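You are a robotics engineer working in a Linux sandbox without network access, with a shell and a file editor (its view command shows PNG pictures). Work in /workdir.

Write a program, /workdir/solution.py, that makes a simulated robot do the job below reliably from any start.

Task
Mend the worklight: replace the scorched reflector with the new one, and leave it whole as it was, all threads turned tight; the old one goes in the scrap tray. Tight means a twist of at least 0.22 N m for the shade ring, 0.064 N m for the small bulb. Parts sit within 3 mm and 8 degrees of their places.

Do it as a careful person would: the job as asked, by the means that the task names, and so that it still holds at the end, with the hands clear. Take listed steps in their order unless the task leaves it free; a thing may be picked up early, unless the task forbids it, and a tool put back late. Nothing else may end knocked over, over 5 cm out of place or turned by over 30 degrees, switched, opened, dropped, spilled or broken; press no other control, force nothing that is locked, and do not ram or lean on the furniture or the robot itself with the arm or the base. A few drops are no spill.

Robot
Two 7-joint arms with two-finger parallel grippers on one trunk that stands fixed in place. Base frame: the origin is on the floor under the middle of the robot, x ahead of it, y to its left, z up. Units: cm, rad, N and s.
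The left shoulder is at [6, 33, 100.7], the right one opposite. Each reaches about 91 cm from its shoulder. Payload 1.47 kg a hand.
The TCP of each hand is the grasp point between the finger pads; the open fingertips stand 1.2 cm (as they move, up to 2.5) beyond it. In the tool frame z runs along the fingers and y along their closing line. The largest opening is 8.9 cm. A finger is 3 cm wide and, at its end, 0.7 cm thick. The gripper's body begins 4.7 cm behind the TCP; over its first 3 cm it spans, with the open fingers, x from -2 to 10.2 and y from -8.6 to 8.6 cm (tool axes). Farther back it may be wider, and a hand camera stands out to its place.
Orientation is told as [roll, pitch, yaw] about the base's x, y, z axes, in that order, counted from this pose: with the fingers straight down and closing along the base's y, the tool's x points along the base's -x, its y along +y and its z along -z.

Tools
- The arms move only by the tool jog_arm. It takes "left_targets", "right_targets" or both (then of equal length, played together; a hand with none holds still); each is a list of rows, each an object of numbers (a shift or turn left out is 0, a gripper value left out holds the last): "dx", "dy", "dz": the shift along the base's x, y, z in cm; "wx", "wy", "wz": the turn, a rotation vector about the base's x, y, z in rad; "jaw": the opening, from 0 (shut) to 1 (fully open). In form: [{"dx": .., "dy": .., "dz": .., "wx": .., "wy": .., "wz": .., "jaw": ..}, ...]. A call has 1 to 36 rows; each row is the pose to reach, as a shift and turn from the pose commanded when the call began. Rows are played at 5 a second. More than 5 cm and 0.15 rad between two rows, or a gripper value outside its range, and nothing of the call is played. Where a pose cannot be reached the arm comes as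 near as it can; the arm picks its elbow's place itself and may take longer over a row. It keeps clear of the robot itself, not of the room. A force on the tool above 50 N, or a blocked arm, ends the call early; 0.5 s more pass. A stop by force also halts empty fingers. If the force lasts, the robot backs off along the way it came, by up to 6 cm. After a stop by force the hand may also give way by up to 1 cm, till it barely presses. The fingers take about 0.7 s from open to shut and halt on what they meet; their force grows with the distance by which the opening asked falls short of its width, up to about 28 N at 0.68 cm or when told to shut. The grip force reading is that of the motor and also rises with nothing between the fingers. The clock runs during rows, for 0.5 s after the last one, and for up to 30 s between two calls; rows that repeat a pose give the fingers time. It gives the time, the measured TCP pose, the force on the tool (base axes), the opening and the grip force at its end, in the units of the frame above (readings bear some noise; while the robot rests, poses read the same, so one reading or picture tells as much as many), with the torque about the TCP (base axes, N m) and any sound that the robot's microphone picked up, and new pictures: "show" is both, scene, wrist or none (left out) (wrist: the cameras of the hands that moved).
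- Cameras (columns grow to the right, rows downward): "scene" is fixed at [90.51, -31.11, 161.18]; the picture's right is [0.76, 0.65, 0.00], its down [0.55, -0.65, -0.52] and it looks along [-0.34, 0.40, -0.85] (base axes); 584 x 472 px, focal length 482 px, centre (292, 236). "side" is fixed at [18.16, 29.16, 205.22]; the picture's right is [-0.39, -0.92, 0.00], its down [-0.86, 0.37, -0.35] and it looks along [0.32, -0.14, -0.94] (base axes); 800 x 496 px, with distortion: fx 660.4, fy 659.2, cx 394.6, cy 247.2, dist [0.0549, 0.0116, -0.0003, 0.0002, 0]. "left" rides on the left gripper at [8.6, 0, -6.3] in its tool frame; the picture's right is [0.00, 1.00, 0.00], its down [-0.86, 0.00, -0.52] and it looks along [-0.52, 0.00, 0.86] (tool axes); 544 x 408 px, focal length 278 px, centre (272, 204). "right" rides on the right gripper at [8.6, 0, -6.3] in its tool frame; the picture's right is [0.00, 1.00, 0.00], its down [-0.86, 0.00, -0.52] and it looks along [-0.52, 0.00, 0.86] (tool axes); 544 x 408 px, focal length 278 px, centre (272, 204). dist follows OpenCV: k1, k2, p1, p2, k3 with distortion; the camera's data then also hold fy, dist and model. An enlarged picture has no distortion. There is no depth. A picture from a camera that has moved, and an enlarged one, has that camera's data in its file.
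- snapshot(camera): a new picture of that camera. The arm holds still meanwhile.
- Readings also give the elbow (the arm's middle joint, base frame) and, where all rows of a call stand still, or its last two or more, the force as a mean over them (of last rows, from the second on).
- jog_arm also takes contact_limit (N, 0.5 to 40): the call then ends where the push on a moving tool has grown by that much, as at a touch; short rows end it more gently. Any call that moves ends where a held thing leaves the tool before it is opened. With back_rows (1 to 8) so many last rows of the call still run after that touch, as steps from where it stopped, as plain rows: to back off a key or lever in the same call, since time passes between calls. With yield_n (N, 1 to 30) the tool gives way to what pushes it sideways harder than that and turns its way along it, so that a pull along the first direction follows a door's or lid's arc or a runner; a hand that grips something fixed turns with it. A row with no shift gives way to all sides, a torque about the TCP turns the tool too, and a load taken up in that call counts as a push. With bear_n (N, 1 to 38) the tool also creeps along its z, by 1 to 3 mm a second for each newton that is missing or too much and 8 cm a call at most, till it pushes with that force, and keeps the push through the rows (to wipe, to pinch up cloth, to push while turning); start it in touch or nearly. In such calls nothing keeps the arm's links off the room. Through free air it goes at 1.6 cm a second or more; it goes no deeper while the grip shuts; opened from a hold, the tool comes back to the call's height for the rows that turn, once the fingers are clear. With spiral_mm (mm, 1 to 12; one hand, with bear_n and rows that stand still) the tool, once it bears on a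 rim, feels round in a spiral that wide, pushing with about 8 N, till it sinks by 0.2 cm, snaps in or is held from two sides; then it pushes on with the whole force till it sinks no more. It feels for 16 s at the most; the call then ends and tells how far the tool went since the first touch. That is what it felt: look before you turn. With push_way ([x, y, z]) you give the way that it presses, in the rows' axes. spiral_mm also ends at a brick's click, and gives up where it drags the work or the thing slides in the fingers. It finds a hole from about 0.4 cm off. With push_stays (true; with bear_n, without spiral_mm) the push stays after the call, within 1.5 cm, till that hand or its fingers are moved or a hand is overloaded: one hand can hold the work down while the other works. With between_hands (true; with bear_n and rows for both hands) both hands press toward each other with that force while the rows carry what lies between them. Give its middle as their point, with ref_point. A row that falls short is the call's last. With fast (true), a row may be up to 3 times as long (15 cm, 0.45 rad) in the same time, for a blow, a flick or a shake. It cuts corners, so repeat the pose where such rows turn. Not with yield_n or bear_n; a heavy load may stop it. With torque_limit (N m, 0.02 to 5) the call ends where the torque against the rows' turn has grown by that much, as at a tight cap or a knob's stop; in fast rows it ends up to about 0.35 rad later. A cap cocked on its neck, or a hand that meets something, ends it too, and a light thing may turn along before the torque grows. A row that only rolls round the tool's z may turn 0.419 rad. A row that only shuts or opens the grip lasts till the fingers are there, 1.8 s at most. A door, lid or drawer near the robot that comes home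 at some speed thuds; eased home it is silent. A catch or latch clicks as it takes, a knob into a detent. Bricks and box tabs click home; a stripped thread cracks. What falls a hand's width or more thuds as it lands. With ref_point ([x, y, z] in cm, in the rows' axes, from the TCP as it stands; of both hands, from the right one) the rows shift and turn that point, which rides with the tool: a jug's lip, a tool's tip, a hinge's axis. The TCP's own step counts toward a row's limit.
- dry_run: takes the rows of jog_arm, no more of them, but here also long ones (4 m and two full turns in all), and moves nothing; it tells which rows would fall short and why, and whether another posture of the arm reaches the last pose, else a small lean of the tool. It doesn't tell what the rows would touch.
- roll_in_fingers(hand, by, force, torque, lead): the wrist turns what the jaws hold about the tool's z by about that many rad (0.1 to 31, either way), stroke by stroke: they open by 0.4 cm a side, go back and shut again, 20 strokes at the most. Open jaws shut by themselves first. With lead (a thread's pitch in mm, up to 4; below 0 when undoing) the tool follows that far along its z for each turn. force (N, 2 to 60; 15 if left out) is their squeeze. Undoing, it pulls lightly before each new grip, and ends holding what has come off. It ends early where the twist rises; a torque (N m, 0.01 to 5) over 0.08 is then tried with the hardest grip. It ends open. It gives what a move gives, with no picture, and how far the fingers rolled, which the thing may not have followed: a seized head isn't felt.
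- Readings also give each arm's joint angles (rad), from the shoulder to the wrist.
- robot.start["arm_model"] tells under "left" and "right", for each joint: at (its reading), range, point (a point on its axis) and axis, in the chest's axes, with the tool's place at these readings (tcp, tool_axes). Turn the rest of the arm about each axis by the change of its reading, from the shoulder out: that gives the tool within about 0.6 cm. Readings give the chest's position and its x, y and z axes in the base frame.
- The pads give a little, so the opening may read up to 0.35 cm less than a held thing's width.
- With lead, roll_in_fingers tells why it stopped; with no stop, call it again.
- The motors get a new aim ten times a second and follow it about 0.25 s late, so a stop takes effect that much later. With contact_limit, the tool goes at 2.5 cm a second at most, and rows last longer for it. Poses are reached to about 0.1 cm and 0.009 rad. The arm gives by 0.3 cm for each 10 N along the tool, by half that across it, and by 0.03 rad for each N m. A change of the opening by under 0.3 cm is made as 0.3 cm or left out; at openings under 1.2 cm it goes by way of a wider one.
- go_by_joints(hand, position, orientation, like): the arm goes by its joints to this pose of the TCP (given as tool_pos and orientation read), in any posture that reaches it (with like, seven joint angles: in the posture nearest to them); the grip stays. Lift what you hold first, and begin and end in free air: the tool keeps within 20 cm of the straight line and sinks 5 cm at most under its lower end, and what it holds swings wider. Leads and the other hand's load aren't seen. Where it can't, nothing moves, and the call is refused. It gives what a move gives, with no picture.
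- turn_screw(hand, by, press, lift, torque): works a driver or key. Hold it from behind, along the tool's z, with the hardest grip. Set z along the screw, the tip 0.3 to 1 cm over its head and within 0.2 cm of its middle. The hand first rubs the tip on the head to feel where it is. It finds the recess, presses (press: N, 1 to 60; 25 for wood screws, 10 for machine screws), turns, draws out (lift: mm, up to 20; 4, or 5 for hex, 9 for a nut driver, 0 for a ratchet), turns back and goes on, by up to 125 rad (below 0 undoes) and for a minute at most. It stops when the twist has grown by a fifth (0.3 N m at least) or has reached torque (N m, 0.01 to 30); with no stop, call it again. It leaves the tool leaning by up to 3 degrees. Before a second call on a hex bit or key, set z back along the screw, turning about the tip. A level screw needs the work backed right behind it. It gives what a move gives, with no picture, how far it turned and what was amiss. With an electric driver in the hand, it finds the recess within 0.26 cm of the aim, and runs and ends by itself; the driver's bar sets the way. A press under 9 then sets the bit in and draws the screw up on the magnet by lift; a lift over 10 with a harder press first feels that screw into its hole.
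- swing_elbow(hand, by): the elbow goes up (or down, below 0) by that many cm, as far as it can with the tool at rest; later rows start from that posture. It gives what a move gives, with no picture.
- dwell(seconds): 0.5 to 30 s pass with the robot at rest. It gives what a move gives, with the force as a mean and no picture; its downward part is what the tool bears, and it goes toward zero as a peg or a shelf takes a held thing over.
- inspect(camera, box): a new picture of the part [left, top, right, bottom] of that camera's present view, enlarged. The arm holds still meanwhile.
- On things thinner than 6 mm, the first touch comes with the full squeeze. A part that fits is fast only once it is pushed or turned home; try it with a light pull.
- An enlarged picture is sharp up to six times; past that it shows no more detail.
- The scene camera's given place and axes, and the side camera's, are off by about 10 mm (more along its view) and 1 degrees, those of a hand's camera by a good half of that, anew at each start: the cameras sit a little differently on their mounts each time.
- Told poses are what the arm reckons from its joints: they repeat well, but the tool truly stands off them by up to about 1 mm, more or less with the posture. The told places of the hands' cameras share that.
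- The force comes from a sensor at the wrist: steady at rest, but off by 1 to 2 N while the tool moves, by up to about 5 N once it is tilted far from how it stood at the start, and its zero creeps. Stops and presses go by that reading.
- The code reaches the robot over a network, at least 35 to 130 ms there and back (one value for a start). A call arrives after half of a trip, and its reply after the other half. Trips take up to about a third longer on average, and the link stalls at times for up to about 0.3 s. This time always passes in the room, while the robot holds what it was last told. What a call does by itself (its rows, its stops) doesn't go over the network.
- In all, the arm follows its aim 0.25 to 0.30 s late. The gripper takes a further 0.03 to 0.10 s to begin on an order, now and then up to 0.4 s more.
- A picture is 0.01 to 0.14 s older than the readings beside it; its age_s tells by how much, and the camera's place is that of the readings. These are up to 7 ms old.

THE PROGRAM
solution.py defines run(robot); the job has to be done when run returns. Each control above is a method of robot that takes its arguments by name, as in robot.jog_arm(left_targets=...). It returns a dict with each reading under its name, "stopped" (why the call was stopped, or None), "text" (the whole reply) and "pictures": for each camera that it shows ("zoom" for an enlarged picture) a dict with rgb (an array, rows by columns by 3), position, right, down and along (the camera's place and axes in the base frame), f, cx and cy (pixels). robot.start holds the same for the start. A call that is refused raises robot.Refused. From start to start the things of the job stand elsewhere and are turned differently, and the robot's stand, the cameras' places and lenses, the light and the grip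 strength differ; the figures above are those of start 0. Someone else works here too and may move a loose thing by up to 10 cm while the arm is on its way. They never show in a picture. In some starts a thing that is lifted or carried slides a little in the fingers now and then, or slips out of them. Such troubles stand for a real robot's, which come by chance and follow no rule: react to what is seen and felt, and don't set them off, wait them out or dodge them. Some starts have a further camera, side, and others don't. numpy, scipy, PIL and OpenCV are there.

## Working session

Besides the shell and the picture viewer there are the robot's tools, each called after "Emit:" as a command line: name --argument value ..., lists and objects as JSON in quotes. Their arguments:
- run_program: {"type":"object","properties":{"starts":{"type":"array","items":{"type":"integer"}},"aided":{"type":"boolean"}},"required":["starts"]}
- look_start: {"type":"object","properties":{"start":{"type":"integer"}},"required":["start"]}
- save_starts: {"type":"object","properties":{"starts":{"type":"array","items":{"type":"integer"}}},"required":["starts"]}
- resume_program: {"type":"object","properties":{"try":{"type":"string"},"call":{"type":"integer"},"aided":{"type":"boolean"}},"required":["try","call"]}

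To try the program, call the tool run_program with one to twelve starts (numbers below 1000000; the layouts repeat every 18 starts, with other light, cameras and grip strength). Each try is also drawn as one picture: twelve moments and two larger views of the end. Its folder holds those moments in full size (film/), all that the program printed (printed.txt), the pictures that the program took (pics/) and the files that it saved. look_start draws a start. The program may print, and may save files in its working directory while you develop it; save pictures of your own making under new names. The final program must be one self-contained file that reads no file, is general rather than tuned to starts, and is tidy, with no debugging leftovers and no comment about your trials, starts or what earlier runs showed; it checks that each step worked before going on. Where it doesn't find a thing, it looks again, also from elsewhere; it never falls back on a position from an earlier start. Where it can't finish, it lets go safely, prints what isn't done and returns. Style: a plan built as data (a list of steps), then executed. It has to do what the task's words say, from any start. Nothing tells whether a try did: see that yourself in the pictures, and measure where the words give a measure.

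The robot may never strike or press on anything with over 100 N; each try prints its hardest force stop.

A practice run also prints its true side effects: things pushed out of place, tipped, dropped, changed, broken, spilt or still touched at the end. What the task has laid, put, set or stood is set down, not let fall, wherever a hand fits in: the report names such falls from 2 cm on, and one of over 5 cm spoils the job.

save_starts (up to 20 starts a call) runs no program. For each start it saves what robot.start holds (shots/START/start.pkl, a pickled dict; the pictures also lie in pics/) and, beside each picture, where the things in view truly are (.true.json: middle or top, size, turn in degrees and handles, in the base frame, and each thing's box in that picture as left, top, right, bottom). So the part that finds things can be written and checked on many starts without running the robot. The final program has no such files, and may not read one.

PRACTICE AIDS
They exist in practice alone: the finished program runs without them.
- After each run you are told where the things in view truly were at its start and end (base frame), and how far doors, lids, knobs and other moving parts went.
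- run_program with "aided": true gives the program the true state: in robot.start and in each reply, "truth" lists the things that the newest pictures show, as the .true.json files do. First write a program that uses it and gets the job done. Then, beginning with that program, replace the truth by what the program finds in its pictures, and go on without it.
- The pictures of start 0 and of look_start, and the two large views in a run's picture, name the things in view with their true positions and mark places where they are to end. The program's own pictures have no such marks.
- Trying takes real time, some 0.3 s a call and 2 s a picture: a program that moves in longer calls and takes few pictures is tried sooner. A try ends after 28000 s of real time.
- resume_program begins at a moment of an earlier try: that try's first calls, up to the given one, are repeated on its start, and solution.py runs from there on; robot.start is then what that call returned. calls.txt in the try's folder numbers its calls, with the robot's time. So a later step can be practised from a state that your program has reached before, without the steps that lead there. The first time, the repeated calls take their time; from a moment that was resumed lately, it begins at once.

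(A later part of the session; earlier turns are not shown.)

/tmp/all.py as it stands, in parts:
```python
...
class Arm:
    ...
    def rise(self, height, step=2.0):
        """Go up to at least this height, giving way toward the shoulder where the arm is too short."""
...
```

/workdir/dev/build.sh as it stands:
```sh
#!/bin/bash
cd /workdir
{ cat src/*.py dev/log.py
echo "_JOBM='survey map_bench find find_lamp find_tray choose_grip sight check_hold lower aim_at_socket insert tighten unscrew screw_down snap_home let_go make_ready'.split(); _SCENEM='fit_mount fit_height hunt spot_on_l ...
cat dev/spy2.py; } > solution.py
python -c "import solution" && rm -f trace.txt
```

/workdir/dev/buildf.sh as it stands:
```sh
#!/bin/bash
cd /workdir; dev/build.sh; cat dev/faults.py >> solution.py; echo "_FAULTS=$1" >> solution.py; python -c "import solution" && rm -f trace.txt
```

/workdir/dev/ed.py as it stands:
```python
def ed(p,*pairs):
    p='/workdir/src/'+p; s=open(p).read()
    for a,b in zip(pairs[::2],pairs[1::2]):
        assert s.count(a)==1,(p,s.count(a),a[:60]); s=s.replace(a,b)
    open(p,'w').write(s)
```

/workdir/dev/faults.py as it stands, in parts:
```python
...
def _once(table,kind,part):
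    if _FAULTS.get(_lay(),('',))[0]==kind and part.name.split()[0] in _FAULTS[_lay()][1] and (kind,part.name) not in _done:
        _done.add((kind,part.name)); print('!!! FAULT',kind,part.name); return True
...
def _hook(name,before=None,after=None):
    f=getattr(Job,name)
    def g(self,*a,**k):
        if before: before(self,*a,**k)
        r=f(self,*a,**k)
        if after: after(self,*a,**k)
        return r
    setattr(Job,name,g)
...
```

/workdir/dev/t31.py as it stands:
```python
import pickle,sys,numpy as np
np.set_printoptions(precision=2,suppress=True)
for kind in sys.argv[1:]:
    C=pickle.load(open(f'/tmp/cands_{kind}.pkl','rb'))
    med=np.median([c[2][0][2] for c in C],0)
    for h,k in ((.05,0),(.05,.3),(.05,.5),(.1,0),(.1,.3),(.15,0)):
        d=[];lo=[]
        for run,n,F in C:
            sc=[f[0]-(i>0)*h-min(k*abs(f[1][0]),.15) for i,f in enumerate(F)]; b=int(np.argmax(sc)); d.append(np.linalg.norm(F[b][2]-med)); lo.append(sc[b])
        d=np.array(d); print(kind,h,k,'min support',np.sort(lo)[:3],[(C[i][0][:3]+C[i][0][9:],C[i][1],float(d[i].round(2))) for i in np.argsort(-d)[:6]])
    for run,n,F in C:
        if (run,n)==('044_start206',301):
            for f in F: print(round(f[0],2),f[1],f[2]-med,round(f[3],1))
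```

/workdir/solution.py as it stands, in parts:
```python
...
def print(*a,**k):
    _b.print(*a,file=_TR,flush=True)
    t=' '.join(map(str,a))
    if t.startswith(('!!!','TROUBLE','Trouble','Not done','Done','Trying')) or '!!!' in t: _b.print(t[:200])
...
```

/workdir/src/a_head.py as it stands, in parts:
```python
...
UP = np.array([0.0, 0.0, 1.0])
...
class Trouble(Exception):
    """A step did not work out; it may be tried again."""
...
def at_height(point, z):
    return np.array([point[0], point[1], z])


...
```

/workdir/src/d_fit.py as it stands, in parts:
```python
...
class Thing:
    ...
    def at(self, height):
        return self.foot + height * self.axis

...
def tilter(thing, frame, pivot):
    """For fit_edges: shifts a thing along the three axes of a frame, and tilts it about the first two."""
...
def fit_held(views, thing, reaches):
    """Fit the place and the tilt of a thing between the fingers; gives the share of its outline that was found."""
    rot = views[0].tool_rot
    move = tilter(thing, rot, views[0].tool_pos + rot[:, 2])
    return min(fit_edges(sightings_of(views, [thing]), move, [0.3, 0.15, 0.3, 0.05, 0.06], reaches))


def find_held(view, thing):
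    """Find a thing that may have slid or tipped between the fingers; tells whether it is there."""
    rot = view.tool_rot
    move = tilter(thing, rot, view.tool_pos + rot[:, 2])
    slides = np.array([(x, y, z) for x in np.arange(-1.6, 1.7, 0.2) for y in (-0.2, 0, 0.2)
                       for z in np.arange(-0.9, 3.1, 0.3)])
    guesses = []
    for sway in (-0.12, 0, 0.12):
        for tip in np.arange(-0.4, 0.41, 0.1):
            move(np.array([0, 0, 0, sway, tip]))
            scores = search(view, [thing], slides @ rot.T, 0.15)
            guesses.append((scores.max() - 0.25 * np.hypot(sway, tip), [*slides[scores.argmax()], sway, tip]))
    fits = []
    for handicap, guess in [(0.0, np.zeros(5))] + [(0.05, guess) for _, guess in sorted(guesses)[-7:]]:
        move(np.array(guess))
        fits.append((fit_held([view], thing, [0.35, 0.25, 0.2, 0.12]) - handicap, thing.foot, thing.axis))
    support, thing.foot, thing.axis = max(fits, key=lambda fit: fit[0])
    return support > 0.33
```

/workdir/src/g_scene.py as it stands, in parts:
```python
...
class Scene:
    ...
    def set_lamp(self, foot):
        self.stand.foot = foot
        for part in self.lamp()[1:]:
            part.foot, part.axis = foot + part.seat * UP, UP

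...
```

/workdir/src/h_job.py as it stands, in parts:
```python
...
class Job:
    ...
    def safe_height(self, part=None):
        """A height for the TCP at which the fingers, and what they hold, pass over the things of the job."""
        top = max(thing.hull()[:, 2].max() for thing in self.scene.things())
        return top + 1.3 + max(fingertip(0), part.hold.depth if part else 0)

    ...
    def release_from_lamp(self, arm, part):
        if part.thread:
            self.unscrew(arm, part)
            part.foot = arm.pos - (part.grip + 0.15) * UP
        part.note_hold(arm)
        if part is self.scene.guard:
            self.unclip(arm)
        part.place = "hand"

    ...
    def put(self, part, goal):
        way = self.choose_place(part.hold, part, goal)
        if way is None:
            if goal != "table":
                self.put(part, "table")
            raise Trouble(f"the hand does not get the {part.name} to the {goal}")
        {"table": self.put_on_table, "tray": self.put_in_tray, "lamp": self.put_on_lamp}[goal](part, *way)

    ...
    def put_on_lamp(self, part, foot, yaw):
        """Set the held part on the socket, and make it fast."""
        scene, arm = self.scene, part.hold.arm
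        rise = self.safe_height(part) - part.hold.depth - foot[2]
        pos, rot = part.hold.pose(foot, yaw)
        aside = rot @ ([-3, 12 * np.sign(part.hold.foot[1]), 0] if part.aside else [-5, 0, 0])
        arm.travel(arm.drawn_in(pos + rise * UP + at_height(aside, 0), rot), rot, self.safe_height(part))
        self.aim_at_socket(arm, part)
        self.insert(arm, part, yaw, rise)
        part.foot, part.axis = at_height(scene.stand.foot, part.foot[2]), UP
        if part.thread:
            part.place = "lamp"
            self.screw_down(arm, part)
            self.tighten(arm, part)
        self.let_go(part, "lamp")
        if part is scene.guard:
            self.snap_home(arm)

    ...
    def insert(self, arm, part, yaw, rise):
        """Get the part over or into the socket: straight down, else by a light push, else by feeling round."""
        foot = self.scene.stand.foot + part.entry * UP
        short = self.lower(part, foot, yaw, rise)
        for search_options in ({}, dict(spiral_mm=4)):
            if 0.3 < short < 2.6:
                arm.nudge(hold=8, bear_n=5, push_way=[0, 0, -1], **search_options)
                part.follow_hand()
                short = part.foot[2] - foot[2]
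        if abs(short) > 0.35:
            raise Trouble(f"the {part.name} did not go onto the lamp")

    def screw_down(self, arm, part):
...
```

```bash
cd /workdir && python3 - <<'E'
import sys; sys.path.insert(0,'dev')
from ed import ed
ed('d_fit.py','''    """Find a thing that may have slid or tipped between the fingers; tells whether it is there."""
    rot = view.tool_rot
    move = tilter(thing, rot, view.tool_pos + rot[:, 2])
''','''    """Find a thing that may have slid or tipped between the fingers; tells whether it is there.

    Most likely it has stayed as it was, or slid along the fingers; a shift across them needs more proof.
    """
    rot = view.tool_rot
    pads = view.tool_pos + rot[:, 2]
    move, grip = tilter(thing, rot, pads), (pads - thing.foot) @ thing.axis
    gripped = thing.at(grip)
''',
'''        fits.append((fit_held([view], thing, [0.35, 0.25, 0.2, 0.12]) - handicap, thing.foot, thing.axis))
''','''        support = fit_held([view], thing, [0.35, 0.25, 0.2, 0.12])
        across = abs((thing.at(grip) - gripped) @ rot[:, 0])
        fits.append((support - handicap - min(0.3 * across, 0.12), thing.foot, thing.axis))
''')
ed('h_job.py','''        if abs(short) > 0.35:
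            raise Trouble(f"the {part.name} did not go onto the lamp")
''','''        if not -0.8 < short < 0.35:
            arm.rise(self.safe_height(part), step=1.0)
            self.put(part, "table")
            raise Trouble(f"the {part.name} did not go onto the lamp")
        part.foot, part.axis = foot, UP
''',
'''        part.foot, part.axis = at_height(scene.stand.foot, part.foot[2]), UP
        if part.thread:
''','''        if part.thread:
''',
'''        """Get the part over or into the socket: straight down, else by a light push, else by feeling round."""
''','''        """Get the part over or into the socket: straight down, else by a light push, else by feeling round.

        If none of these works, the part is set aside, to be gripped afresh.
        """
''')
E
sleep 560; ls /tmp/cands*
```

```text
/tmp/cands_new.pkl
/tmp/cands_scorc.pkl
/tmp/cands_shade.pkl
/tmp/cands_small.pkl
/tmp/cands_wire.pkl
```

```bash
cd /workdir && for i in $(seq 55); do pgrep -f t30.py >/dev/null || break; sleep 10; done; sed -i 's/for h,k in .*/for h,k in ((.05,0),(.05,.3)):/' dev/t31.py; python dev/t31.py wire shade scorc
```

```text
wire 0.05 0 min support [0.51 0.51 0.51] [('039116', 350, 0.33), ('039116', 73, 0.32), ('040116', 53, 0.3), ('040116', 49, 0.29), ('039116', 69, 0.29), ('038116', 290, 0.29)]
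wire 0.05 0.3 min support [0.49 0.49 0.5 ] [('039116', 350, 0.33), ('039116', 73, 0.32), ('040116', 53, 0.3), ('040116', 49, 0.29), ('039116', 69, 0.29), ('038116', 290, 0.29)]
shade 0.05 0 min support [0.75 0.76 0.77] [('040116', 215, 0.32), ('040116', 208, 0.31), ('038116', 110, 0.3), ('040116', 122, 0.3), ('040116', 126, 0.28), ('039116', 148, 0.28)]
shade 0.05 0.3 min support [0.66 0.66 0.67] [('040116', 215, 0.32), ('040116', 208, 0.31), ('038116', 110, 0.3), ('040116', 122, 0.3), ('040116', 126, 0.28), ('039116', 148, 0.28)]
scorc 0.05 0 min support [0.75 0.76 0.76] [('043209', 199, 0.35), ('039118', 136, 0.27), ('035103', 138, 0.25), ('03599', 138, 0.25), ('03599', 142, 0.25), ('038118', 144, 0.24)]
scorc 0.05 0.3 min support [0.74 0.75 0.75] [('043209', 199, 0.35), ('039118', 136, 0.27), ('035103', 138, 0.25), ('03599', 138, 0.25), ('03599', 142, 0.25), ('038118', 144, 0.24)]
```

```bash
cd /workdir && cat >> dev/faults.py <<'E'
def _miss(self,arm,part,yaw,rise):
    if _once(0,'miss',part): self.scene.set_lamp(self.scene.stand.foot+[0.9,0.6,0])
_hook('insert',before=_miss)
E
dev/buildf.sh "{14:('miss','new shade'),15:('miss','small wire')}"
```

```text
(no output)
```

Emit:
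run_program --starts '[212,213,214,215,216,217,224,226,227,228,229,220]' --aided true

```text
start 212: the program ran to its end; ended at 974 s after 414 calls; force stops 0; side effects: none; picture: runs/045_start212/film.png
truly, at the start (base frame, cm): worklight middle [54.1, 15.4, 77.3], turned -100.0 degrees; new reflector middle [59.2, 37.3, 73.5], turned 2.0 degrees; shade ring middle [54.1, 15.4, 81.5], turned -100.0 degrees; small bulb middle [54.1, 15.4, 84.3], turned -100.0 degrees; wire guard middle [54.1, 15.4, 85.4], turned -100.0 degrees; scorched reflector middle [54.1, 15.4, 81.9], turned -100.0 degrees; scrap tray top [62.8, -24.7, 72.4], turned -85.0 degrees; scrap tray middle [62.8, -24.7, 73.7], turned -85.0 degrees; orange tester screwdriver middle [73.0, 30.1, 72.6], turned -12.0 degrees
truly, at the end (base frame, cm): worklight middle [54.1, 15.4, 77.3], turned -104.0 degrees; new reflector middle [54.2, 15.5, 81.9], turned -41.0 degrees; shade ring middle [54.1, 15.4, 81.5], turned 73.0 degrees; small bulb middle [54.1, 15.4, 84.3], turned 77.0 degrees; wire guard middle [54.1, 15.4, 85.4], turned -96.0 degrees; scorched reflector middle [62.8, -24.5, 73.9], turned -115.0 degrees; scrap tray top [62.8, -24.7, 72.4], turned -85.0 degrees; steel pliers middle [65.2, 68.2, 80.9], turned -90.0 degrees; pliers handle middle [64.7, 69.4, 81.0], turned to 0.0 degrees (shut 0.0, open 36.0); insulating tape roll middle [71.4, 72.1, 81.4], turned -70.0 degrees; glass cup middle [76.6, 68.9, 83.9], turned -90.0 degrees; black screwdriver middle [66.6, 77.0, 81.4], turned 95.0 degrees; plug cover middle [73.3, 52.0, 73.1], turned 48.0 degrees; white plug middle [78.7, 52.0, 76.1], turned 172.0 degrees; extension cord middle [53.2, 58.2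, 67.3]; three-way socket block middle [73.7, 42.3, 73.0], turned -171.0 degrees
truly, parts that move: outlet switch turns from -12 (shut) to 12 (open) degrees: -12 at the start, -12 to -12 on the way, -12 at the end; pliers handle turns from 0 (shut) to 36 (open) degrees: 0 at the start, 0 to 0 on the way, 0 at the end
!!! FAULT miss new reflector
Trouble: the new reflector did not go onto the lamp.
!!! FAULT miss shade ring
Trouble: the shade ring did not go onto the lamp.
Done: the worklight is whole again, and the scorched reflector is in the tray.

start 213: the program ran to its end; ended at 1046 s after 435 calls; force stops 0; side effects: none; picture: runs/045_start213/film.png
truly, at the start (base frame, cm): worklight middle [64.1, -14.4, 77.3], turned -105.0 degrees; new reflector middle [55.3, 22.5, 73.5], turned 150.0 degrees; shade ring middle [64.1, -14.4, 81.5], turned -105.0 degrees; small bulb middle [64.1, -14.4, 84.3], turned -105.0 degrees; wire guard middle [64.1, -14.4, 85.4], turned -105.0 degrees; scorched reflector middle [64.1, -14.4, 81.9], turned -105.0 degrees; scrap tray top [61.0, -36.8, 72.4], turned -80.0 degrees; orange tester screwdriver middle [73.0, 20.1, 72.6], turned -12.0 degrees; white plug middle [77.2, 17.9, 74.0], turned 161.0 degrees; white plug middle [77.8, 14.1, 73.3], turned -151.0 degrees; white plug middle [79.7, 10.0, 73.7], turned 85.0 degrees; steel colander middle [82.5, 15.6, 76.3], turned -117.0 degrees
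truly, at the end (base frame, cm): worklight middle [64.1, -14.4, 77.3], turned -105.0 degrees; new reflector middle [64.2, -14.6, 81.9], turned 106.0 degrees; shade ring middle [64.1, -14.4, 81.5], turned -110.0 degrees; small bulb middle [64.1, -14.4, 84.3], turned -141.0 degrees; wire guard middle [64.1, -14.4, 85.4], turned 139.0 degrees; scorched reflector middle [61.0, -36.5, 73.9], turned -149.0 degrees; scrap tray top [61.0, -36.8, 72.4], turned -80.0 degrees; pliers handle middle [64.7, 59.4, 81.0], turned to 0.0 degrees (shut 0.0, open 36.0); steel pliers middle [65.2, 58.2, 80.9], turned -90.0 degrees; insulating tape roll middle [71.4, 62.1, 81.4], turned -70.0 degrees; black screwdriver middle [66.6, 67.0, 81.4], turned 95.0 degrees; glass cup middle [76.6, 58.9, 83.9], turned -90.0 degrees; scrap tray middle [61.0, -36.8, 73.7], turned -80.0 degrees; extension cord middle [53.2, 48.2, 67.3]; plug cover middle [73.3, 42.0, 73.1], turned 48.0 degrees; lead plug middle [73.3, 42.0, 72.4], turned 48.0 degrees
truly, parts that move: outlet switch turns from -12 (shut) to 12 (open) degrees: -12 at the start, -12 to -12 on the way, -12 at the end; lamp switch turns from -12 (shut) to 12 (open) degrees: -12 at the start, -12 to -12 on the way, -12 at the end; pliers handle turns from 0 (shut) to 36 (open) degrees: 0 at the start, 0 to 0 on the way, 0 at the end
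!!! FAULT miss small bulb
Trouble: the small bulb did not go onto the lamp.
!!! FAULT miss wire guard
Trouble: the wire guard did not go onto the lamp.
Trouble: the wire guard is no longer where it was.
Done: the worklight is whole again, and the scorched reflector is in the tray.

start 214: the program ran to its end; ended at 801 s after 320 calls; force stops 0; side effects: none; picture: runs/045_start214/film.png
truly, at the start (base frame, cm): worklight middle [58.6, 9.6, 77.3], turned -60.0 degrees; new reflector middle [58.5, 30.7, 73.5], turned -18.0 degrees; shade ring middle [58.6, 9.6, 81.5], turned -60.0 degrees; small bulb middle [58.6, 9.6, 84.3], turned -60.0 degrees; wire guard middle [58.6, 9.6, 85.4], turned -60.0 degrees; scorched reflector middle [58.6, 9.6, 81.9], turned -60.0 degrees; scrap tray top [63.1, -23.0, 72.4], turned -91.0 degrees; scrap tray middle [63.1, -23.0, 73.7], turned -91.0 degrees
truly, at the end (base frame, cm): worklight middle [58.6, 9.6, 77.3], turned -60.0 degrees; new reflector middle [58.6, 9.7, 81.9], turned -41.0 degrees; shade ring middle [58.6, 9.6, 81.5], turned 118.0 degrees; small bulb middle [58.6, 9.6, 84.3], turned 119.0 degrees; wire guard middle [58.6, 9.6, 85.4], turned -61.0 degrees; scorched reflector middle [61.4, -22.2, 73.9], turned 0.0 degrees; scrap tray top [63.1, -23.0, 72.4], turned -91.0 degrees; pliers handle middle [69.7, 64.4, 81.0], turned to 0.0 degrees (shut 0.0, open 36.0); steel pliers middle [70.2, 63.2, 80.9], turned -90.0 degrees; insulating tape roll middle [76.4, 67.1, 81.4], turned -70.0 degrees; black screwdriver middle [71.6, 72.0, 81.4], turned 95.0 degrees; glass cup middle [81.6, 63.9, 83.9], turned -90.0 degrees; extension cord middle [58.2, 53.2, 67.3]; plug cover middle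 [78.3, 47.0, 73.1], turned 48.0 degrees; lead plug middle [78.3, 47.0, 72.4], turned 48.0 degrees; white plug middle [83.7, 47.0, 76.1], turned 172.0 degrees
truly, parts that move: pliers handle turns from 0 (shut) to 36 (open) degrees: 0 at the start, 0 to 0 on the way, 0 at the end; outlet switch turns from -12 (shut) to 12 (open) degrees: -12 at the start, -12 to -12 on the way, -12 at the end
Done: the worklight is whole again, and the scorched reflector is in the tray.

start 215: the program ran to its end; ended at 807 s after 320 calls; force stops 0; side effects: none; picture: runs/045_start215/film.png
truly, at the start (base frame, cm): worklight middle [50.9, 9.5, 77.3], turned -101.0 degrees; new reflector middle [50.6, 34.2, 73.5], turned 122.0 degrees; shade ring middle [50.9, 9.5, 81.5], turned -101.0 degrees; small bulb middle [50.9, 9.5, 84.3], turned -101.0 degrees; wire guard middle [50.9, 9.5, 85.4], turned -101.0 degrees; scorched reflector middle [50.9, 9.5, 81.9], turned -101.0 degrees; scrap tray top [54.0, -29.7, 72.4], turned -92.0 degrees; scrap tray middle [54.0, -29.7, 73.7], turned -92.0 degrees; worklight leaflet middle [78.5, -5.4, 85.3], turned -88.0 degrees; orange tester screwdriver middle [68.0, 30.1, 72.6], turned -12.0 degrees; white plug middle [72.2, 27.9, 74.0], turned 161.0 degrees
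truly, at the end (base frame, cm): worklight middle [50.9, 9.6, 77.3], turned -105.0 degrees; new reflector middle [51.0, 9.7, 81.9], turned 88.0 degrees; shade ring middle [50.9, 9.6, 81.5], turned -137.0 degrees; small bulb middle [50.9, 9.6, 84.3], turned -135.0 degrees; wire guard middle [50.9, 9.6, 85.4], turned -101.0 degrees; scorched reflector middle [53.3, -29.5, 73.9], turned -45.0 degrees; scrap tray top [54.0, -29.7, 72.4], turned -92.0 degrees; plug cover middle [68.3, 52.0, 73.1], turned 48.0 degrees; three-way socket block middle [68.7, 42.3, 73.0], turned -171.0 degrees; extension cord middle [48.2, 58.2, 67.3]; lamp cord middle [78.3, -57.6, 72.3]; right box flap middle [79.7, 38.5, 78.7], turned to 212.0 degrees (shut 0.0, open 212.0); cardboard box middle [79.9, 49.1, 75.9], turned -90.0 degrees; scrap tray middle [54.0, -29.7, 73.7], turned -92.0 degrees; black lamp plug middle [73.5, -35.9, 72.7], turned -150.0 degrees; orange tester screwdriver middle [68.0, 30.1, 72.6], turned -12.0 degrees
truly, parts that move: outlet switch turns from -12 (shut) to 12 (open) degrees: -12 at the start, -12 to -12 on the way, -12 at the end; top bench drawer slides from 0 (shut) to 414 (open) mm: 0 at the start, 0 to 0 on the way, 0 at the end; right box flap turns from 0 (shut) to 212 (open) degrees: 212 at the start, 212 to 212 on the way, 212 at the end; pliers handle turns from 0 (shut) to 36 (open) degrees: 0 at the start, 0 to 0 on the way, 0 at the end; left box flap turns from 0 (shut) to 204 (open) degrees: 204 at the start, 204 to 204 on the way, 204 at the end
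Done: the worklight is whole again, and the scorched reflector is in the tray.

start 216: the program ran to its end; ended at 768 s after 319 calls; force stops 0; side effects: none; picture: runs/045_start216/film.png
truly, at the start (base frame, cm): worklight middle [60.0, 11.2, 77.3], turned -48.0 degrees; new reflector middle [60.3, 31.2, 73.5], turned 154.0 degrees; shade ring middle [60.0, 11.2, 81.5], turned -48.0 degrees; small bulb middle [60.0, 11.2, 84.3], turned -48.0 degrees; wire guard middle [60.0, 11.2, 85.4], turned -48.0 degrees; scorched reflector middle [60.0, 11.2, 81.9], turned -48.0 degrees; scrap tray top [65.6, -11.7, 72.4], turned -102.0 degrees; scrap tray middle [65.6, -11.7, 73.7], turned -102.0 degrees
truly, at the end (base frame, cm): worklight middle [60.0, 11.1, 77.3], turned -51.0 degrees; new reflector middle [60.1, 11.3, 81.9], turned 130.0 degrees; shade ring middle [60.0, 11.1, 81.5], turned 104.0 degrees; small bulb middle [60.0, 11.1, 84.3], turned 128.0 degrees; wire guard middle [60.0, 11.1, 85.4], turned -49.0 degrees; scorched reflector middle [65.5, -11.8, 73.9], turned -6.0 degrees; scrap tray top [65.6, -11.7, 72.4], turned -102.0 degrees; steel pliers middle [70.2, 73.2, 80.9], turned -90.0 degrees; pliers handle middle [69.7, 74.4, 81.0], turned to 0.0 degrees (shut 0.0, open 36.0); extension cord middle [58.2, 63.2, 67.3]; plug cover middle [78.3, 57.0, 73.1], turned 48.0 degrees; insulating tape roll middle [76.4, 77.1, 81.4], turned -70.0 degrees; lead plug middle [78.3, 57.0, 72.4], turned 48.0 degrees; glass cup middle [81.6, 73.9, 83.9], turned -90.0 degrees; three-way socket block middle [78.7, 47.3, 73.0], turned -171.0 degrees; white plug middle [84.1, 49.7, 75.6], turned -161.0 degrees
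truly, parts that move: pliers handle turns from 0 (shut) to 36 (open) degrees: 0 at the start, 0 to 0 on the way, 0 at the end; right box flap turns from 0 (shut) to 212 (open) degrees: 212 at the start, 212 to 212 on the way, 212 at the end; outlet switch turns from -12 (shut) to 12 (open) degrees: -12 at the start, -12 to -12 on the way, -12 at the end
Done: the worklight is whole again, and the scorched reflector is in the tray.

start 217: the program ran to its end; ended at 898 s after 349 calls; force stops 0; side effects: none; picture: runs/045_start217/film.png
truly, at the start (base frame, cm): worklight middle [64.7, -0.4, 77.3], turned -125.0 degrees; new reflector middle [66.3, 21.7, 73.5], turned -4.0 degrees; shade ring middle [64.7, -0.4, 81.5], turned -125.0 degrees; small bulb middle [64.7, -0.4, 84.3], turned -125.0 degrees; wire guard middle [64.7, -0.4, 85.4], turned -125.0 degrees; scorched reflector middle [64.7, -0.4, 81.9], turned -125.0 degrees; scrap tray top [70.9, -25.4, 72.4], turned -80.0 degrees; orange tester screwdriver middle [83.0, 25.1, 72.6], turned -12.0 degrees
truly, at the end (base frame, cm): worklight middle [64.7, -0.3, 77.3], turned -126.0 degrees; new reflector middle [64.7, -0.3, 81.9], turned -21.0 degrees; shade ring middle [64.7, -0.3, 81.5], turned -123.0 degrees; small bulb middle [64.7, -0.3, 84.3], turned -151.0 degrees; wire guard middle [64.7, -0.3, 85.4], turned -126.0 degrees; scorched reflector middle [70.6, -25.5, 73.9], turned -146.0 degrees; scrap tray top [70.9, -25.4, 72.4], turned -80.0 degrees; pliers handle middle [74.7, 64.4, 81.0], turned to 0.0 degrees (shut 0.0, open 36.0); steel pliers middle [75.2, 63.2, 80.9], turned -90.0 degrees; insulating tape roll middle [81.4, 67.1, 81.4], turned -70.0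 degrees; black screwdriver middle [76.6, 72.0, 81.4], turned 95.0 degrees; extension cord middle [63.2, 53.2, 67.3]; glass cup middle [86.6, 63.9, 83.9], turned -90.0 degrees; plug cover middle [83.3, 47.0, 73.1], turned 48.0 degrees; lead plug middle [83.3, 47.0, 72.4], turned 48.0 degrees; white plug middle [88.7, 47.0, 76.1], turned 172.0 degrees
truly, parts that move: pliers handle turns from 0 (shut) to 36 (open) degrees: 0 at the start, 0 to 0 on the way, 0 at the end; lamp switch turns from -12 (shut) to 12 (open) degrees: -12 at the start, -12 to -12 on the way, -12 at the end; outlet switch turns from -12 (shut) to 12 (open) degrees: -12 at the start, -12 to -12 on the way, -12 at the end
Trouble: the shade ring is no longer where it was.
Done: the worklight is whole again, and the scorched reflector is in the tray.

start 224: the program ran to its end; ended at 806 s after 332 calls; force stops 0; side effects: none; picture: runs/045_start224/film.png
truly, at the start (base frame, cm): worklight middle [57.2, 4.5, 77.3], turned -87.0 degrees; new reflector middle [55.2, 26.5, 73.5], turned -88.0 degrees; shade ring middle [57.2, 4.5, 81.5], turned -87.0 degrees; small bulb middle [57.2, 4.5, 84.3], turned -87.0 degrees; wire guard middle [57.2, 4.5, 85.4], turned -87.0 degrees; scorched reflector middle [57.2, 4.5, 81.9], turned -87.0 degrees; scrap tray top [59.9, -27.1, 72.4], turned -109.0 degrees; scrap tray middle [59.9, -27.1, 73.7], turned -109.0 degrees
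truly, at the end (base frame, cm): worklight middle [57.2, 4.4, 77.3], turned -88.0 degrees; new reflector middle [57.3, 4.5, 81.9], turned -145.0 degrees; shade ring middle [57.2, 4.4, 81.5], turned 94.0 degrees; small bulb middle [57.2, 4.4, 84.3], turned 90.0 degrees; wire guard middle [57.2, 4.4, 85.4], turned -87.0 degrees; scorched reflector middle [59.9, -27.0, 73.9], turned -105.0 degrees; scrap tray top [59.9, -27.1, 72.4], turned -109.0 degrees; pliers handle middle [64.7, 64.4, 81.0], turned to 0.0 degrees (shut 0.0, open 36.0); steel pliers middle [65.2, 63.2, 80.9], turned -90.0 degrees; insulating tape roll middle [71.4, 67.1, 81.4], turned -70.0 degrees; glass cup middle [76.6, 63.9, 83.9], turned -90.0 degrees; black screwdriver middle [66.6, 72.0, 81.4], turned 95.0 degrees; plug cover middle [73.3, 47.0, 73.1], turned 48.0 degrees; extension cord middle [53.2, 53.2, 67.3]; lead plug middle [73.3, 47.0, 72.4], turned 48.0 degrees; white plug middle [78.7, 47.0, 76.1], turned 172.0 degrees
truly, parts that move: outlet switch turns from -12 (shut) to 12 (open) degrees: -12 at the start, -12 to -12 on the way, -12 at the end; lamp switch turns from -12 (shut) to 12 (open) degrees: -12 at the start, -12 to -12 on the way, -12 at the end; pliers handle turns from 0 (shut) to 36 (open) degrees: 0 at the start, 0 to 0 on the way, 0 at the end; left box flap turns from 0 (shut) to 204 (open) degrees: 204 at the start, 204 to 204 on the way, 204 at the end
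Trouble: the new reflector is no longer where it was.
Done: the worklight is whole again, and the scorched reflector is in the tray.

start 226: the program ran to its end; ended at 856 s after 342 calls; force stops 0; side effects: none; picture: runs/045_start226/film.png
truly, at the start (base frame, cm): worklight middle [64.0, -6.4, 77.3], turned -63.0 degrees; new reflector middle [69.8, 14.7, 73.5], turned -1.0 degrees; shade ring middle [64.0, -6.4, 81.5], turned -63.0 degrees; small bulb middle [64.0, -6.4, 84.3], turned -63.0 degrees; wire guard middle [64.0, -6.4, 85.4], turned -63.0 degrees; scorched reflector middle [64.0, -6.4, 81.9], turned -63.0 degrees; scrap tray top [68.0, -34.1, 72.4], turned -86.0 degrees; scrap tray middle [68.0, -34.1, 73.7], turned -86.0 degrees; worklight leaflet middle [93.3, -20.9, 85.3], turned -87.0 degrees
truly, at the end (base frame, cm): worklight middle [63.9, -6.3, 77.3], turned -65.0 degrees; new reflector middle [64.0, -6.2, 81.9], turned -68.0 degrees; shade ring middle [63.9, -6.3, 81.5], turned 108.0 degrees; small bulb middle [63.9, -6.3, 84.3], turned -74.0 degrees; wire guard middle [63.9, -6.3, 85.4], turned -62.0 degrees; scorched reflector middle [68.0, -34.1, 73.9], turned -77.0 degrees; scrap tray top [68.0, -34.1, 72.4], turned -86.0 degrees; pliers handle middle [74.7, 54.4, 81.0], turned to 0.0 degrees (shut 0.0, open 36.0); steel pliers middle [75.2, 53.2, 80.9], turned -90.0 degrees; black screwdriver middle [76.6, 62.0, 81.4], turned 95.0 degrees; insulating tape roll middle [81.4, 57.1, 81.4], turned -70.0 degrees; glass cup middle [86.6, 53.9, 83.9], turned -90.0 degrees; extension cord middle [63.2, 43.2, 67.3]; scrap tray middle [68.0, -34.1, 73.7], turned -86.0 degrees; stripped cord end middle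 [82.0, 38.3, 72.7], turned 48.0 degrees; plug cover middle [83.3, 37.0, 73.1], turned 48.0 degrees
truly, parts that move: pliers handle turns from 0 (shut) to 36 (open) degrees: 0 at the start, 0 to 0 on the way, 0 at the end; outlet switch turns from -12 (shut) to 12 (open) degrees: -12 at the start, -12 to -12 on the way, -12 at the end; top bench drawer slides from 0 (shut) to 414 (open) mm: 0 at the start, 0 to 0 on the way, 0 at the end; lamp switch turns from -12 (shut) to 12 (open) degrees: -12 at the start, -12 to -12 on the way, -12 at the end; right box flap turns from 0 (shut) to 212 (open) degrees: 212 at the start, 212 to 212 on the way, 212 at the end
Trouble: the new reflector is no longer where it was.
Done: the worklight is whole again, and the scorched reflector is in the tray.

start 227: the program ran to its end; ended at 818 s after 331 calls; force stops 0; side effects: none; picture: runs/045_start227/film.png
truly, at the start (base frame, cm): worklight middle [55.0, 1.6, 77.3], turned -55.0 degrees; new reflector middle [55.7, 23.3, 73.5], turned -97.0 degrees; shade ring middle [55.0, 1.6, 81.5], turned -55.0 degrees; small bulb middle [55.0, 1.6, 84.3], turned -55.0 degrees; wire guard middle [55.0, 1.6, 85.4], turned -55.0 degrees; scorched reflector middle [55.0, 1.6, 81.9], turned -55.0 degrees; scrap tray top [58.0, -25.0, 72.4], turned -85.0 degrees; scrap tray middle [58.0, -25.0, 73.7], turned -85.0 degrees
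truly, at the end (base frame, cm): worklight middle [55.1, 1.5, 77.3], turned -56.0 degrees; new reflector middle [55.0, 1.4, 81.9], turned -122.0 degrees; shade ring middle [55.1, 1.5, 81.5], turned 121.0 degrees; small bulb middle [55.1, 1.5, 84.3], turned -69.0 degrees; wire guard middle [55.1, 1.5, 85.4], turned -54.0 degrees; scorched reflector middle [58.0, -24.9, 73.9], turned 9.0 degrees; scrap tray top [58.0, -25.0, 72.4], turned -85.0 degrees; pliers handle middle [64.7, 59.4, 81.0], turned to 0.0 degrees (shut 0.0, open 36.0); steel pliers middle [65.2, 58.2, 80.9], turned -90.0 degrees; insulating tape roll middle [71.4, 62.1, 81.4], turned -70.0 degrees; glass cup middle [76.6, 58.9, 83.9], turned -90.0 degrees; extension cord middle [53.2, 48.2, 67.3]; plug cover middle [73.3, 42.0, 73.1], turned 48.0 degrees; lead plug middle [73.3, 42.0, 72.4], turned 48.0 degrees; white plug middle [78.7, 42.0, 76.1], turned 172.0 degrees; left box flap middle [84.7, 49.8, 79.0], turned to 204.0 degrees (shut 0.0, open 204.0)
truly, parts that move: outlet switch turns from -12 (shut) to 12 (open) degrees: -12 at the start, -12 to -12 on the way, -12 at the end; pliers handle turns from 0 (shut) to 36 (open) degrees: 0 at the start, 0 to 0 on the way, 0 at the end; right box flap turns from 0 (shut) to 212 (open) degrees: 212 at the start, 212 to 212 on the way, 212 at the end; left box flap turns from 0 (shut) to 204 (open) degrees: 204 at the start, 204 to 204 on the way, 204 at the end
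Done: the worklight is whole again, and the scorched reflector is in the tray.

start 228: the program ran to its end; ended at 813 s after 327 calls; force stops 0; side effects: none; picture: runs/045_start228/film.png
truly, at the start (base frame, cm): worklight middle [50.5, -0.1, 77.3], turned -59.0 degrees; new reflector middle [50.5, 23.5, 73.5], turned 76.0 degrees; shade ring middle [50.5, -0.1, 81.5], turned -59.0 degrees; small bulb middle [50.5, -0.1, 84.3], turned -59.0 degrees; wire guard middle [50.5, -0.1, 85.4], turned -59.0 degrees; scorched reflector middle [50.5, -0.1, 81.9], turned -59.0 degrees; scrap tray top [58.3, -32.0, 72.4], turned -92.0 degrees; orange tester screwdriver middle [68.0, 20.1, 72.6], turned -12.0 degrees; white plug middle [72.2, 17.9, 74.0], turned 161.0 degrees; white plug middle [72.8, 14.1, 73.3], turned -151.0 degrees; white plug middle [74.7, 10.0, 73.7], turned 85.0 degrees; three-way socket block middle [68.7, 32.3, 73.0], turned -171.0 degrees; steel colander middle [77.5, 15.6, 76.3], turned -117.0 degrees; white plug middle [76.5, 20.7, 73.4], turned 137.0 degrees; white plug middle [76.3, 32.0, 76.6], turned 109.0 degrees
truly, at the end (base frame, cm): worklight middle [50.5, -0.1, 77.3], turned -60.0 degrees; new reflector middle [50.6, 0.0, 81.9], turned 49.0 degrees; shade ring middle [50.5, -0.1, 81.5], turned 120.0 degrees; small bulb middle [50.5, -0.1, 84.3], turned -75.0 degrees; wire guard middle [50.5, -0.1, 85.4], turned -57.0 degrees; scorched reflector middle [58.5, -31.5, 73.9], turned -82.0 degrees; scrap tray top [58.3, -32.0, 72.4], turned -92.0 degrees; pliers handle middle [59.7, 59.4, 81.0], turned to 0.0 degrees (shut 0.0, open 36.0); steel pliers middle [60.2, 58.2, 80.9], turned -90.0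 degrees; insulating tape roll middle [66.4, 62.1, 81.4], turned -70.0 degrees; glass cup middle [71.6, 58.9, 83.9], turned -90.0 degrees; black screwdriver middle [61.6, 67.0, 81.4], turned 95.0 degrees; left box flap middle [79.7, 49.9, 79.0], turned to 204.0 degrees (shut 0.0, open 204.0); plug cover middle [68.3, 42.0, 73.1], turned 48.0 degrees; white plug middle [73.7, 42.0, 76.1], turned 172.0 degrees; lead plug middle [68.3, 42.0, 72.4], turned 48.0 degrees
truly, parts that move: outlet switch turns from -12 (shut) to 12 (open) degrees: -12 at the start, -12 to -12 on the way, -12 at the end; lamp switch turns from -12 (shut) to 12 (open) degrees: -12 at the start, -12 to -12 on the way, -12 at the end; pliers handle turns from 0 (shut) to 36 (open) degrees: 0 at the start, 0 to 0 on the way, 0 at the end; left box flap turns from 0 (shut) to 204 (open) degrees: 204 at the start, 204 to 204 on the way, 204 at the end
Done: the worklight is whole again, and the scorched reflector is in the tray.

start 229: the program ran to its end; ended at 827 s after 329 calls; force stops 0; side effects: none; picture: runs/045_start229/film.png
truly, at the start (base frame, cm): worklight middle [67.2, -12.6, 77.3], turned -67.0 degrees; new reflector middle [61.1, 19.2, 73.5], turned 91.0 degrees; shade ring middle [67.2, -12.6, 81.5], turned -67.0 degrees; small bulb middle [67.2, -12.6, 84.3], turned -67.0 degrees; wire guard middle [67.2, -12.6, 85.4], turned -67.0 degrees; scorched reflector middle [67.2, -12.6, 81.9], turned -67.0 degrees; scrap tray top [63.1, -36.3, 72.4], turned -89.0 degrees; scrap tray middle [63.1, -36.3, 73.7], turned -89.0 degrees
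truly, at the end (base frame, cm): worklight middle [67.2, -12.6, 77.3], turned -68.0 degrees; new reflector middle [67.2, -12.5, 81.9], turned 18.0 degrees; shade ring middle [67.2, -12.6, 81.5], turned -84.0 degrees; small bulb middle [67.2, -12.6, 84.3], turned -62.0 degrees; wire guard middle [67.2, -12.6, 85.4], turned -68.0 degrees; scorched reflector middle [63.1, -36.2, 73.9], turned -90.0 degrees; scrap tray top [63.1, -36.3, 72.4], turned -89.0 degrees; steel pliers middle [70.2, 58.2, 80.9], turned -90.0 degrees; glass cup middle [81.6, 58.9, 83.9], turned -90.0 degrees; extension cord middle [58.2, 48.2, 67.3]; scrap tray middle [63.1, -36.3, 73.7], turned -89.0 degrees; plug cover middle [78.3, 42.0, 73.1], turned 48.0 degrees; lead plug middle [78.3, 42.0, 72.4], turned 48.0 degrees; white plug middle [83.7, 42.0, 76.1], turned 172.0 degrees; black lamp plug middle [83.5, -45.9, 72.7], turned -150.0 degrees; left box flap middle [89.7, 49.9, 79.0], turned to 204.0 degrees (shut 0.0, open 204.0)
truly, parts that move: pliers handle turns from 0 (shut) to 36 (open) degrees: 0 at the start, 0 to 0 on the way, 0 at the end; left box flap turns from 0 (shut) to 204 (open) degrees: 204 at the start, 204 to 204 on the way, 204 at the end; outlet switch turns from -12 (shut) to 12 (open) degrees: -12 at the start, -12 to -12 on the way, -12 at the end; lamp switch turns from -12 (shut) to 12 (open) degrees: -12 at the start, -12 to -12 on the way, -12 at the end; top bench drawer slides from 0 (shut) to 414 (open) mm: 0 at the start, 0 to 0 on the way, 0 at the end; middle bench drawer slides from 0 (shut) to 414 (open) mm: 0 at the start, 0 to 0 on the way, 0 at the end
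Done: the worklight is whole again, and the scorched reflector is in the tray.

start 220: the program ran to its end; ended at 780 s after 313 calls; force stops 0; side effects: none; picture: runs/045_start220/film.png
truly, at the start (base frame, cm): worklight middle [49.5, -5.9, 77.3], turned -139.0 degrees; new reflector middle [50.6, 18.2, 73.5], turned -138.0 degrees; shade ring middle [49.5, -5.9, 81.5], turned -139.0 degrees; small bulb middle [49.5, -5.9, 84.3], turned -139.0 degrees; wire guard middle [49.5, -5.9, 85.4], turned -139.0 degrees; scorched reflector middle [49.5, -5.9, 81.9], turned -139.0 degrees; scrap tray top [54.0, -35.0, 72.4], turned -93.0 degrees
truly, at the end (base frame, cm): worklight middle [49.6, -5.9, 77.3], turned -140.0 degrees; new reflector middle [49.5, -5.8, 81.9], turned -156.0 degrees; shade ring middle [49.6, -5.9, 81.5], turned 41.0 degrees; small bulb middle [49.6, -5.9, 84.3], turned 39.0 degrees; wire guard middle [49.6, -5.9, 85.4], turned -136.0 degrees; scorched reflector middle [54.1, -34.9, 73.9], turned -164.0 degrees; scrap tray top [54.0, -35.0, 72.4], turned -93.0 degrees; pliers handle middle [59.7, 59.4, 81.0], turned to 0.0 degrees (shut 0.0, open 36.0); steel pliers middle [60.2, 58.2, 80.9], turned -90.0 degrees; insulating tape roll middle [66.4, 62.1, 81.4], turned -70.0 degrees; glass cup middle [71.6, 58.9, 83.9], turned -90.0 degrees; black screwdriver middle [61.6, 67.0, 81.4], turned 95.0 degrees; left box flap middle [79.7, 49.9, 79.0], turned to 204.0 degrees (shut 0.0, open 204.0); plug cover middle [68.3, 42.0, 73.1], turned 48.0 degrees; white plug middle [73.7, 42.0, 76.1], turned 172.0 degrees; lead plug middle [68.3, 42.0, 72.4], turned 48.0 degrees
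truly, parts that move: outlet switch turns from -12 (shut) to 12 (open) degrees: -12 at the start, -12 to -12 on the way, -12 at the end; lamp switch turns from -12 (shut) to 12 (open) degrees: -12 at the start, -12 to -12 on the way, -12 at the end; top bench drawer slides from 0 (shut) to 414 (open) mm: 0 at the start, 0 to 0 on the way, 0 at the end; pliers handle turns from 0 (shut) to 36 (open) degrees: 0 at the start, 0 to 0 on the way, 0 at the end; left box flap turns from 0 (shut) to 204 (open) degrees: 204 at the start, 204 to 204 on the way, 204 at the end
Done: the worklight is whole again, and the scorched reflector is in the tray.
```

```bash
cd /workdir && ls src && cat src/*.py > solution.py && python -c "import solution; print('ok')" && awk 'length>120' solution.py | wc -l && wc -l solution.py && grep -n "open(\|np.save\|imwrite\|pickle\|truth" solution.py
```

```text
a_head.py
b_arm.py
c_view.py
d_fit.py
e_parts.py
f_bench.py
g_scene.py
h_job.py
i_plan.py
ok
0
1635 solution.py
```

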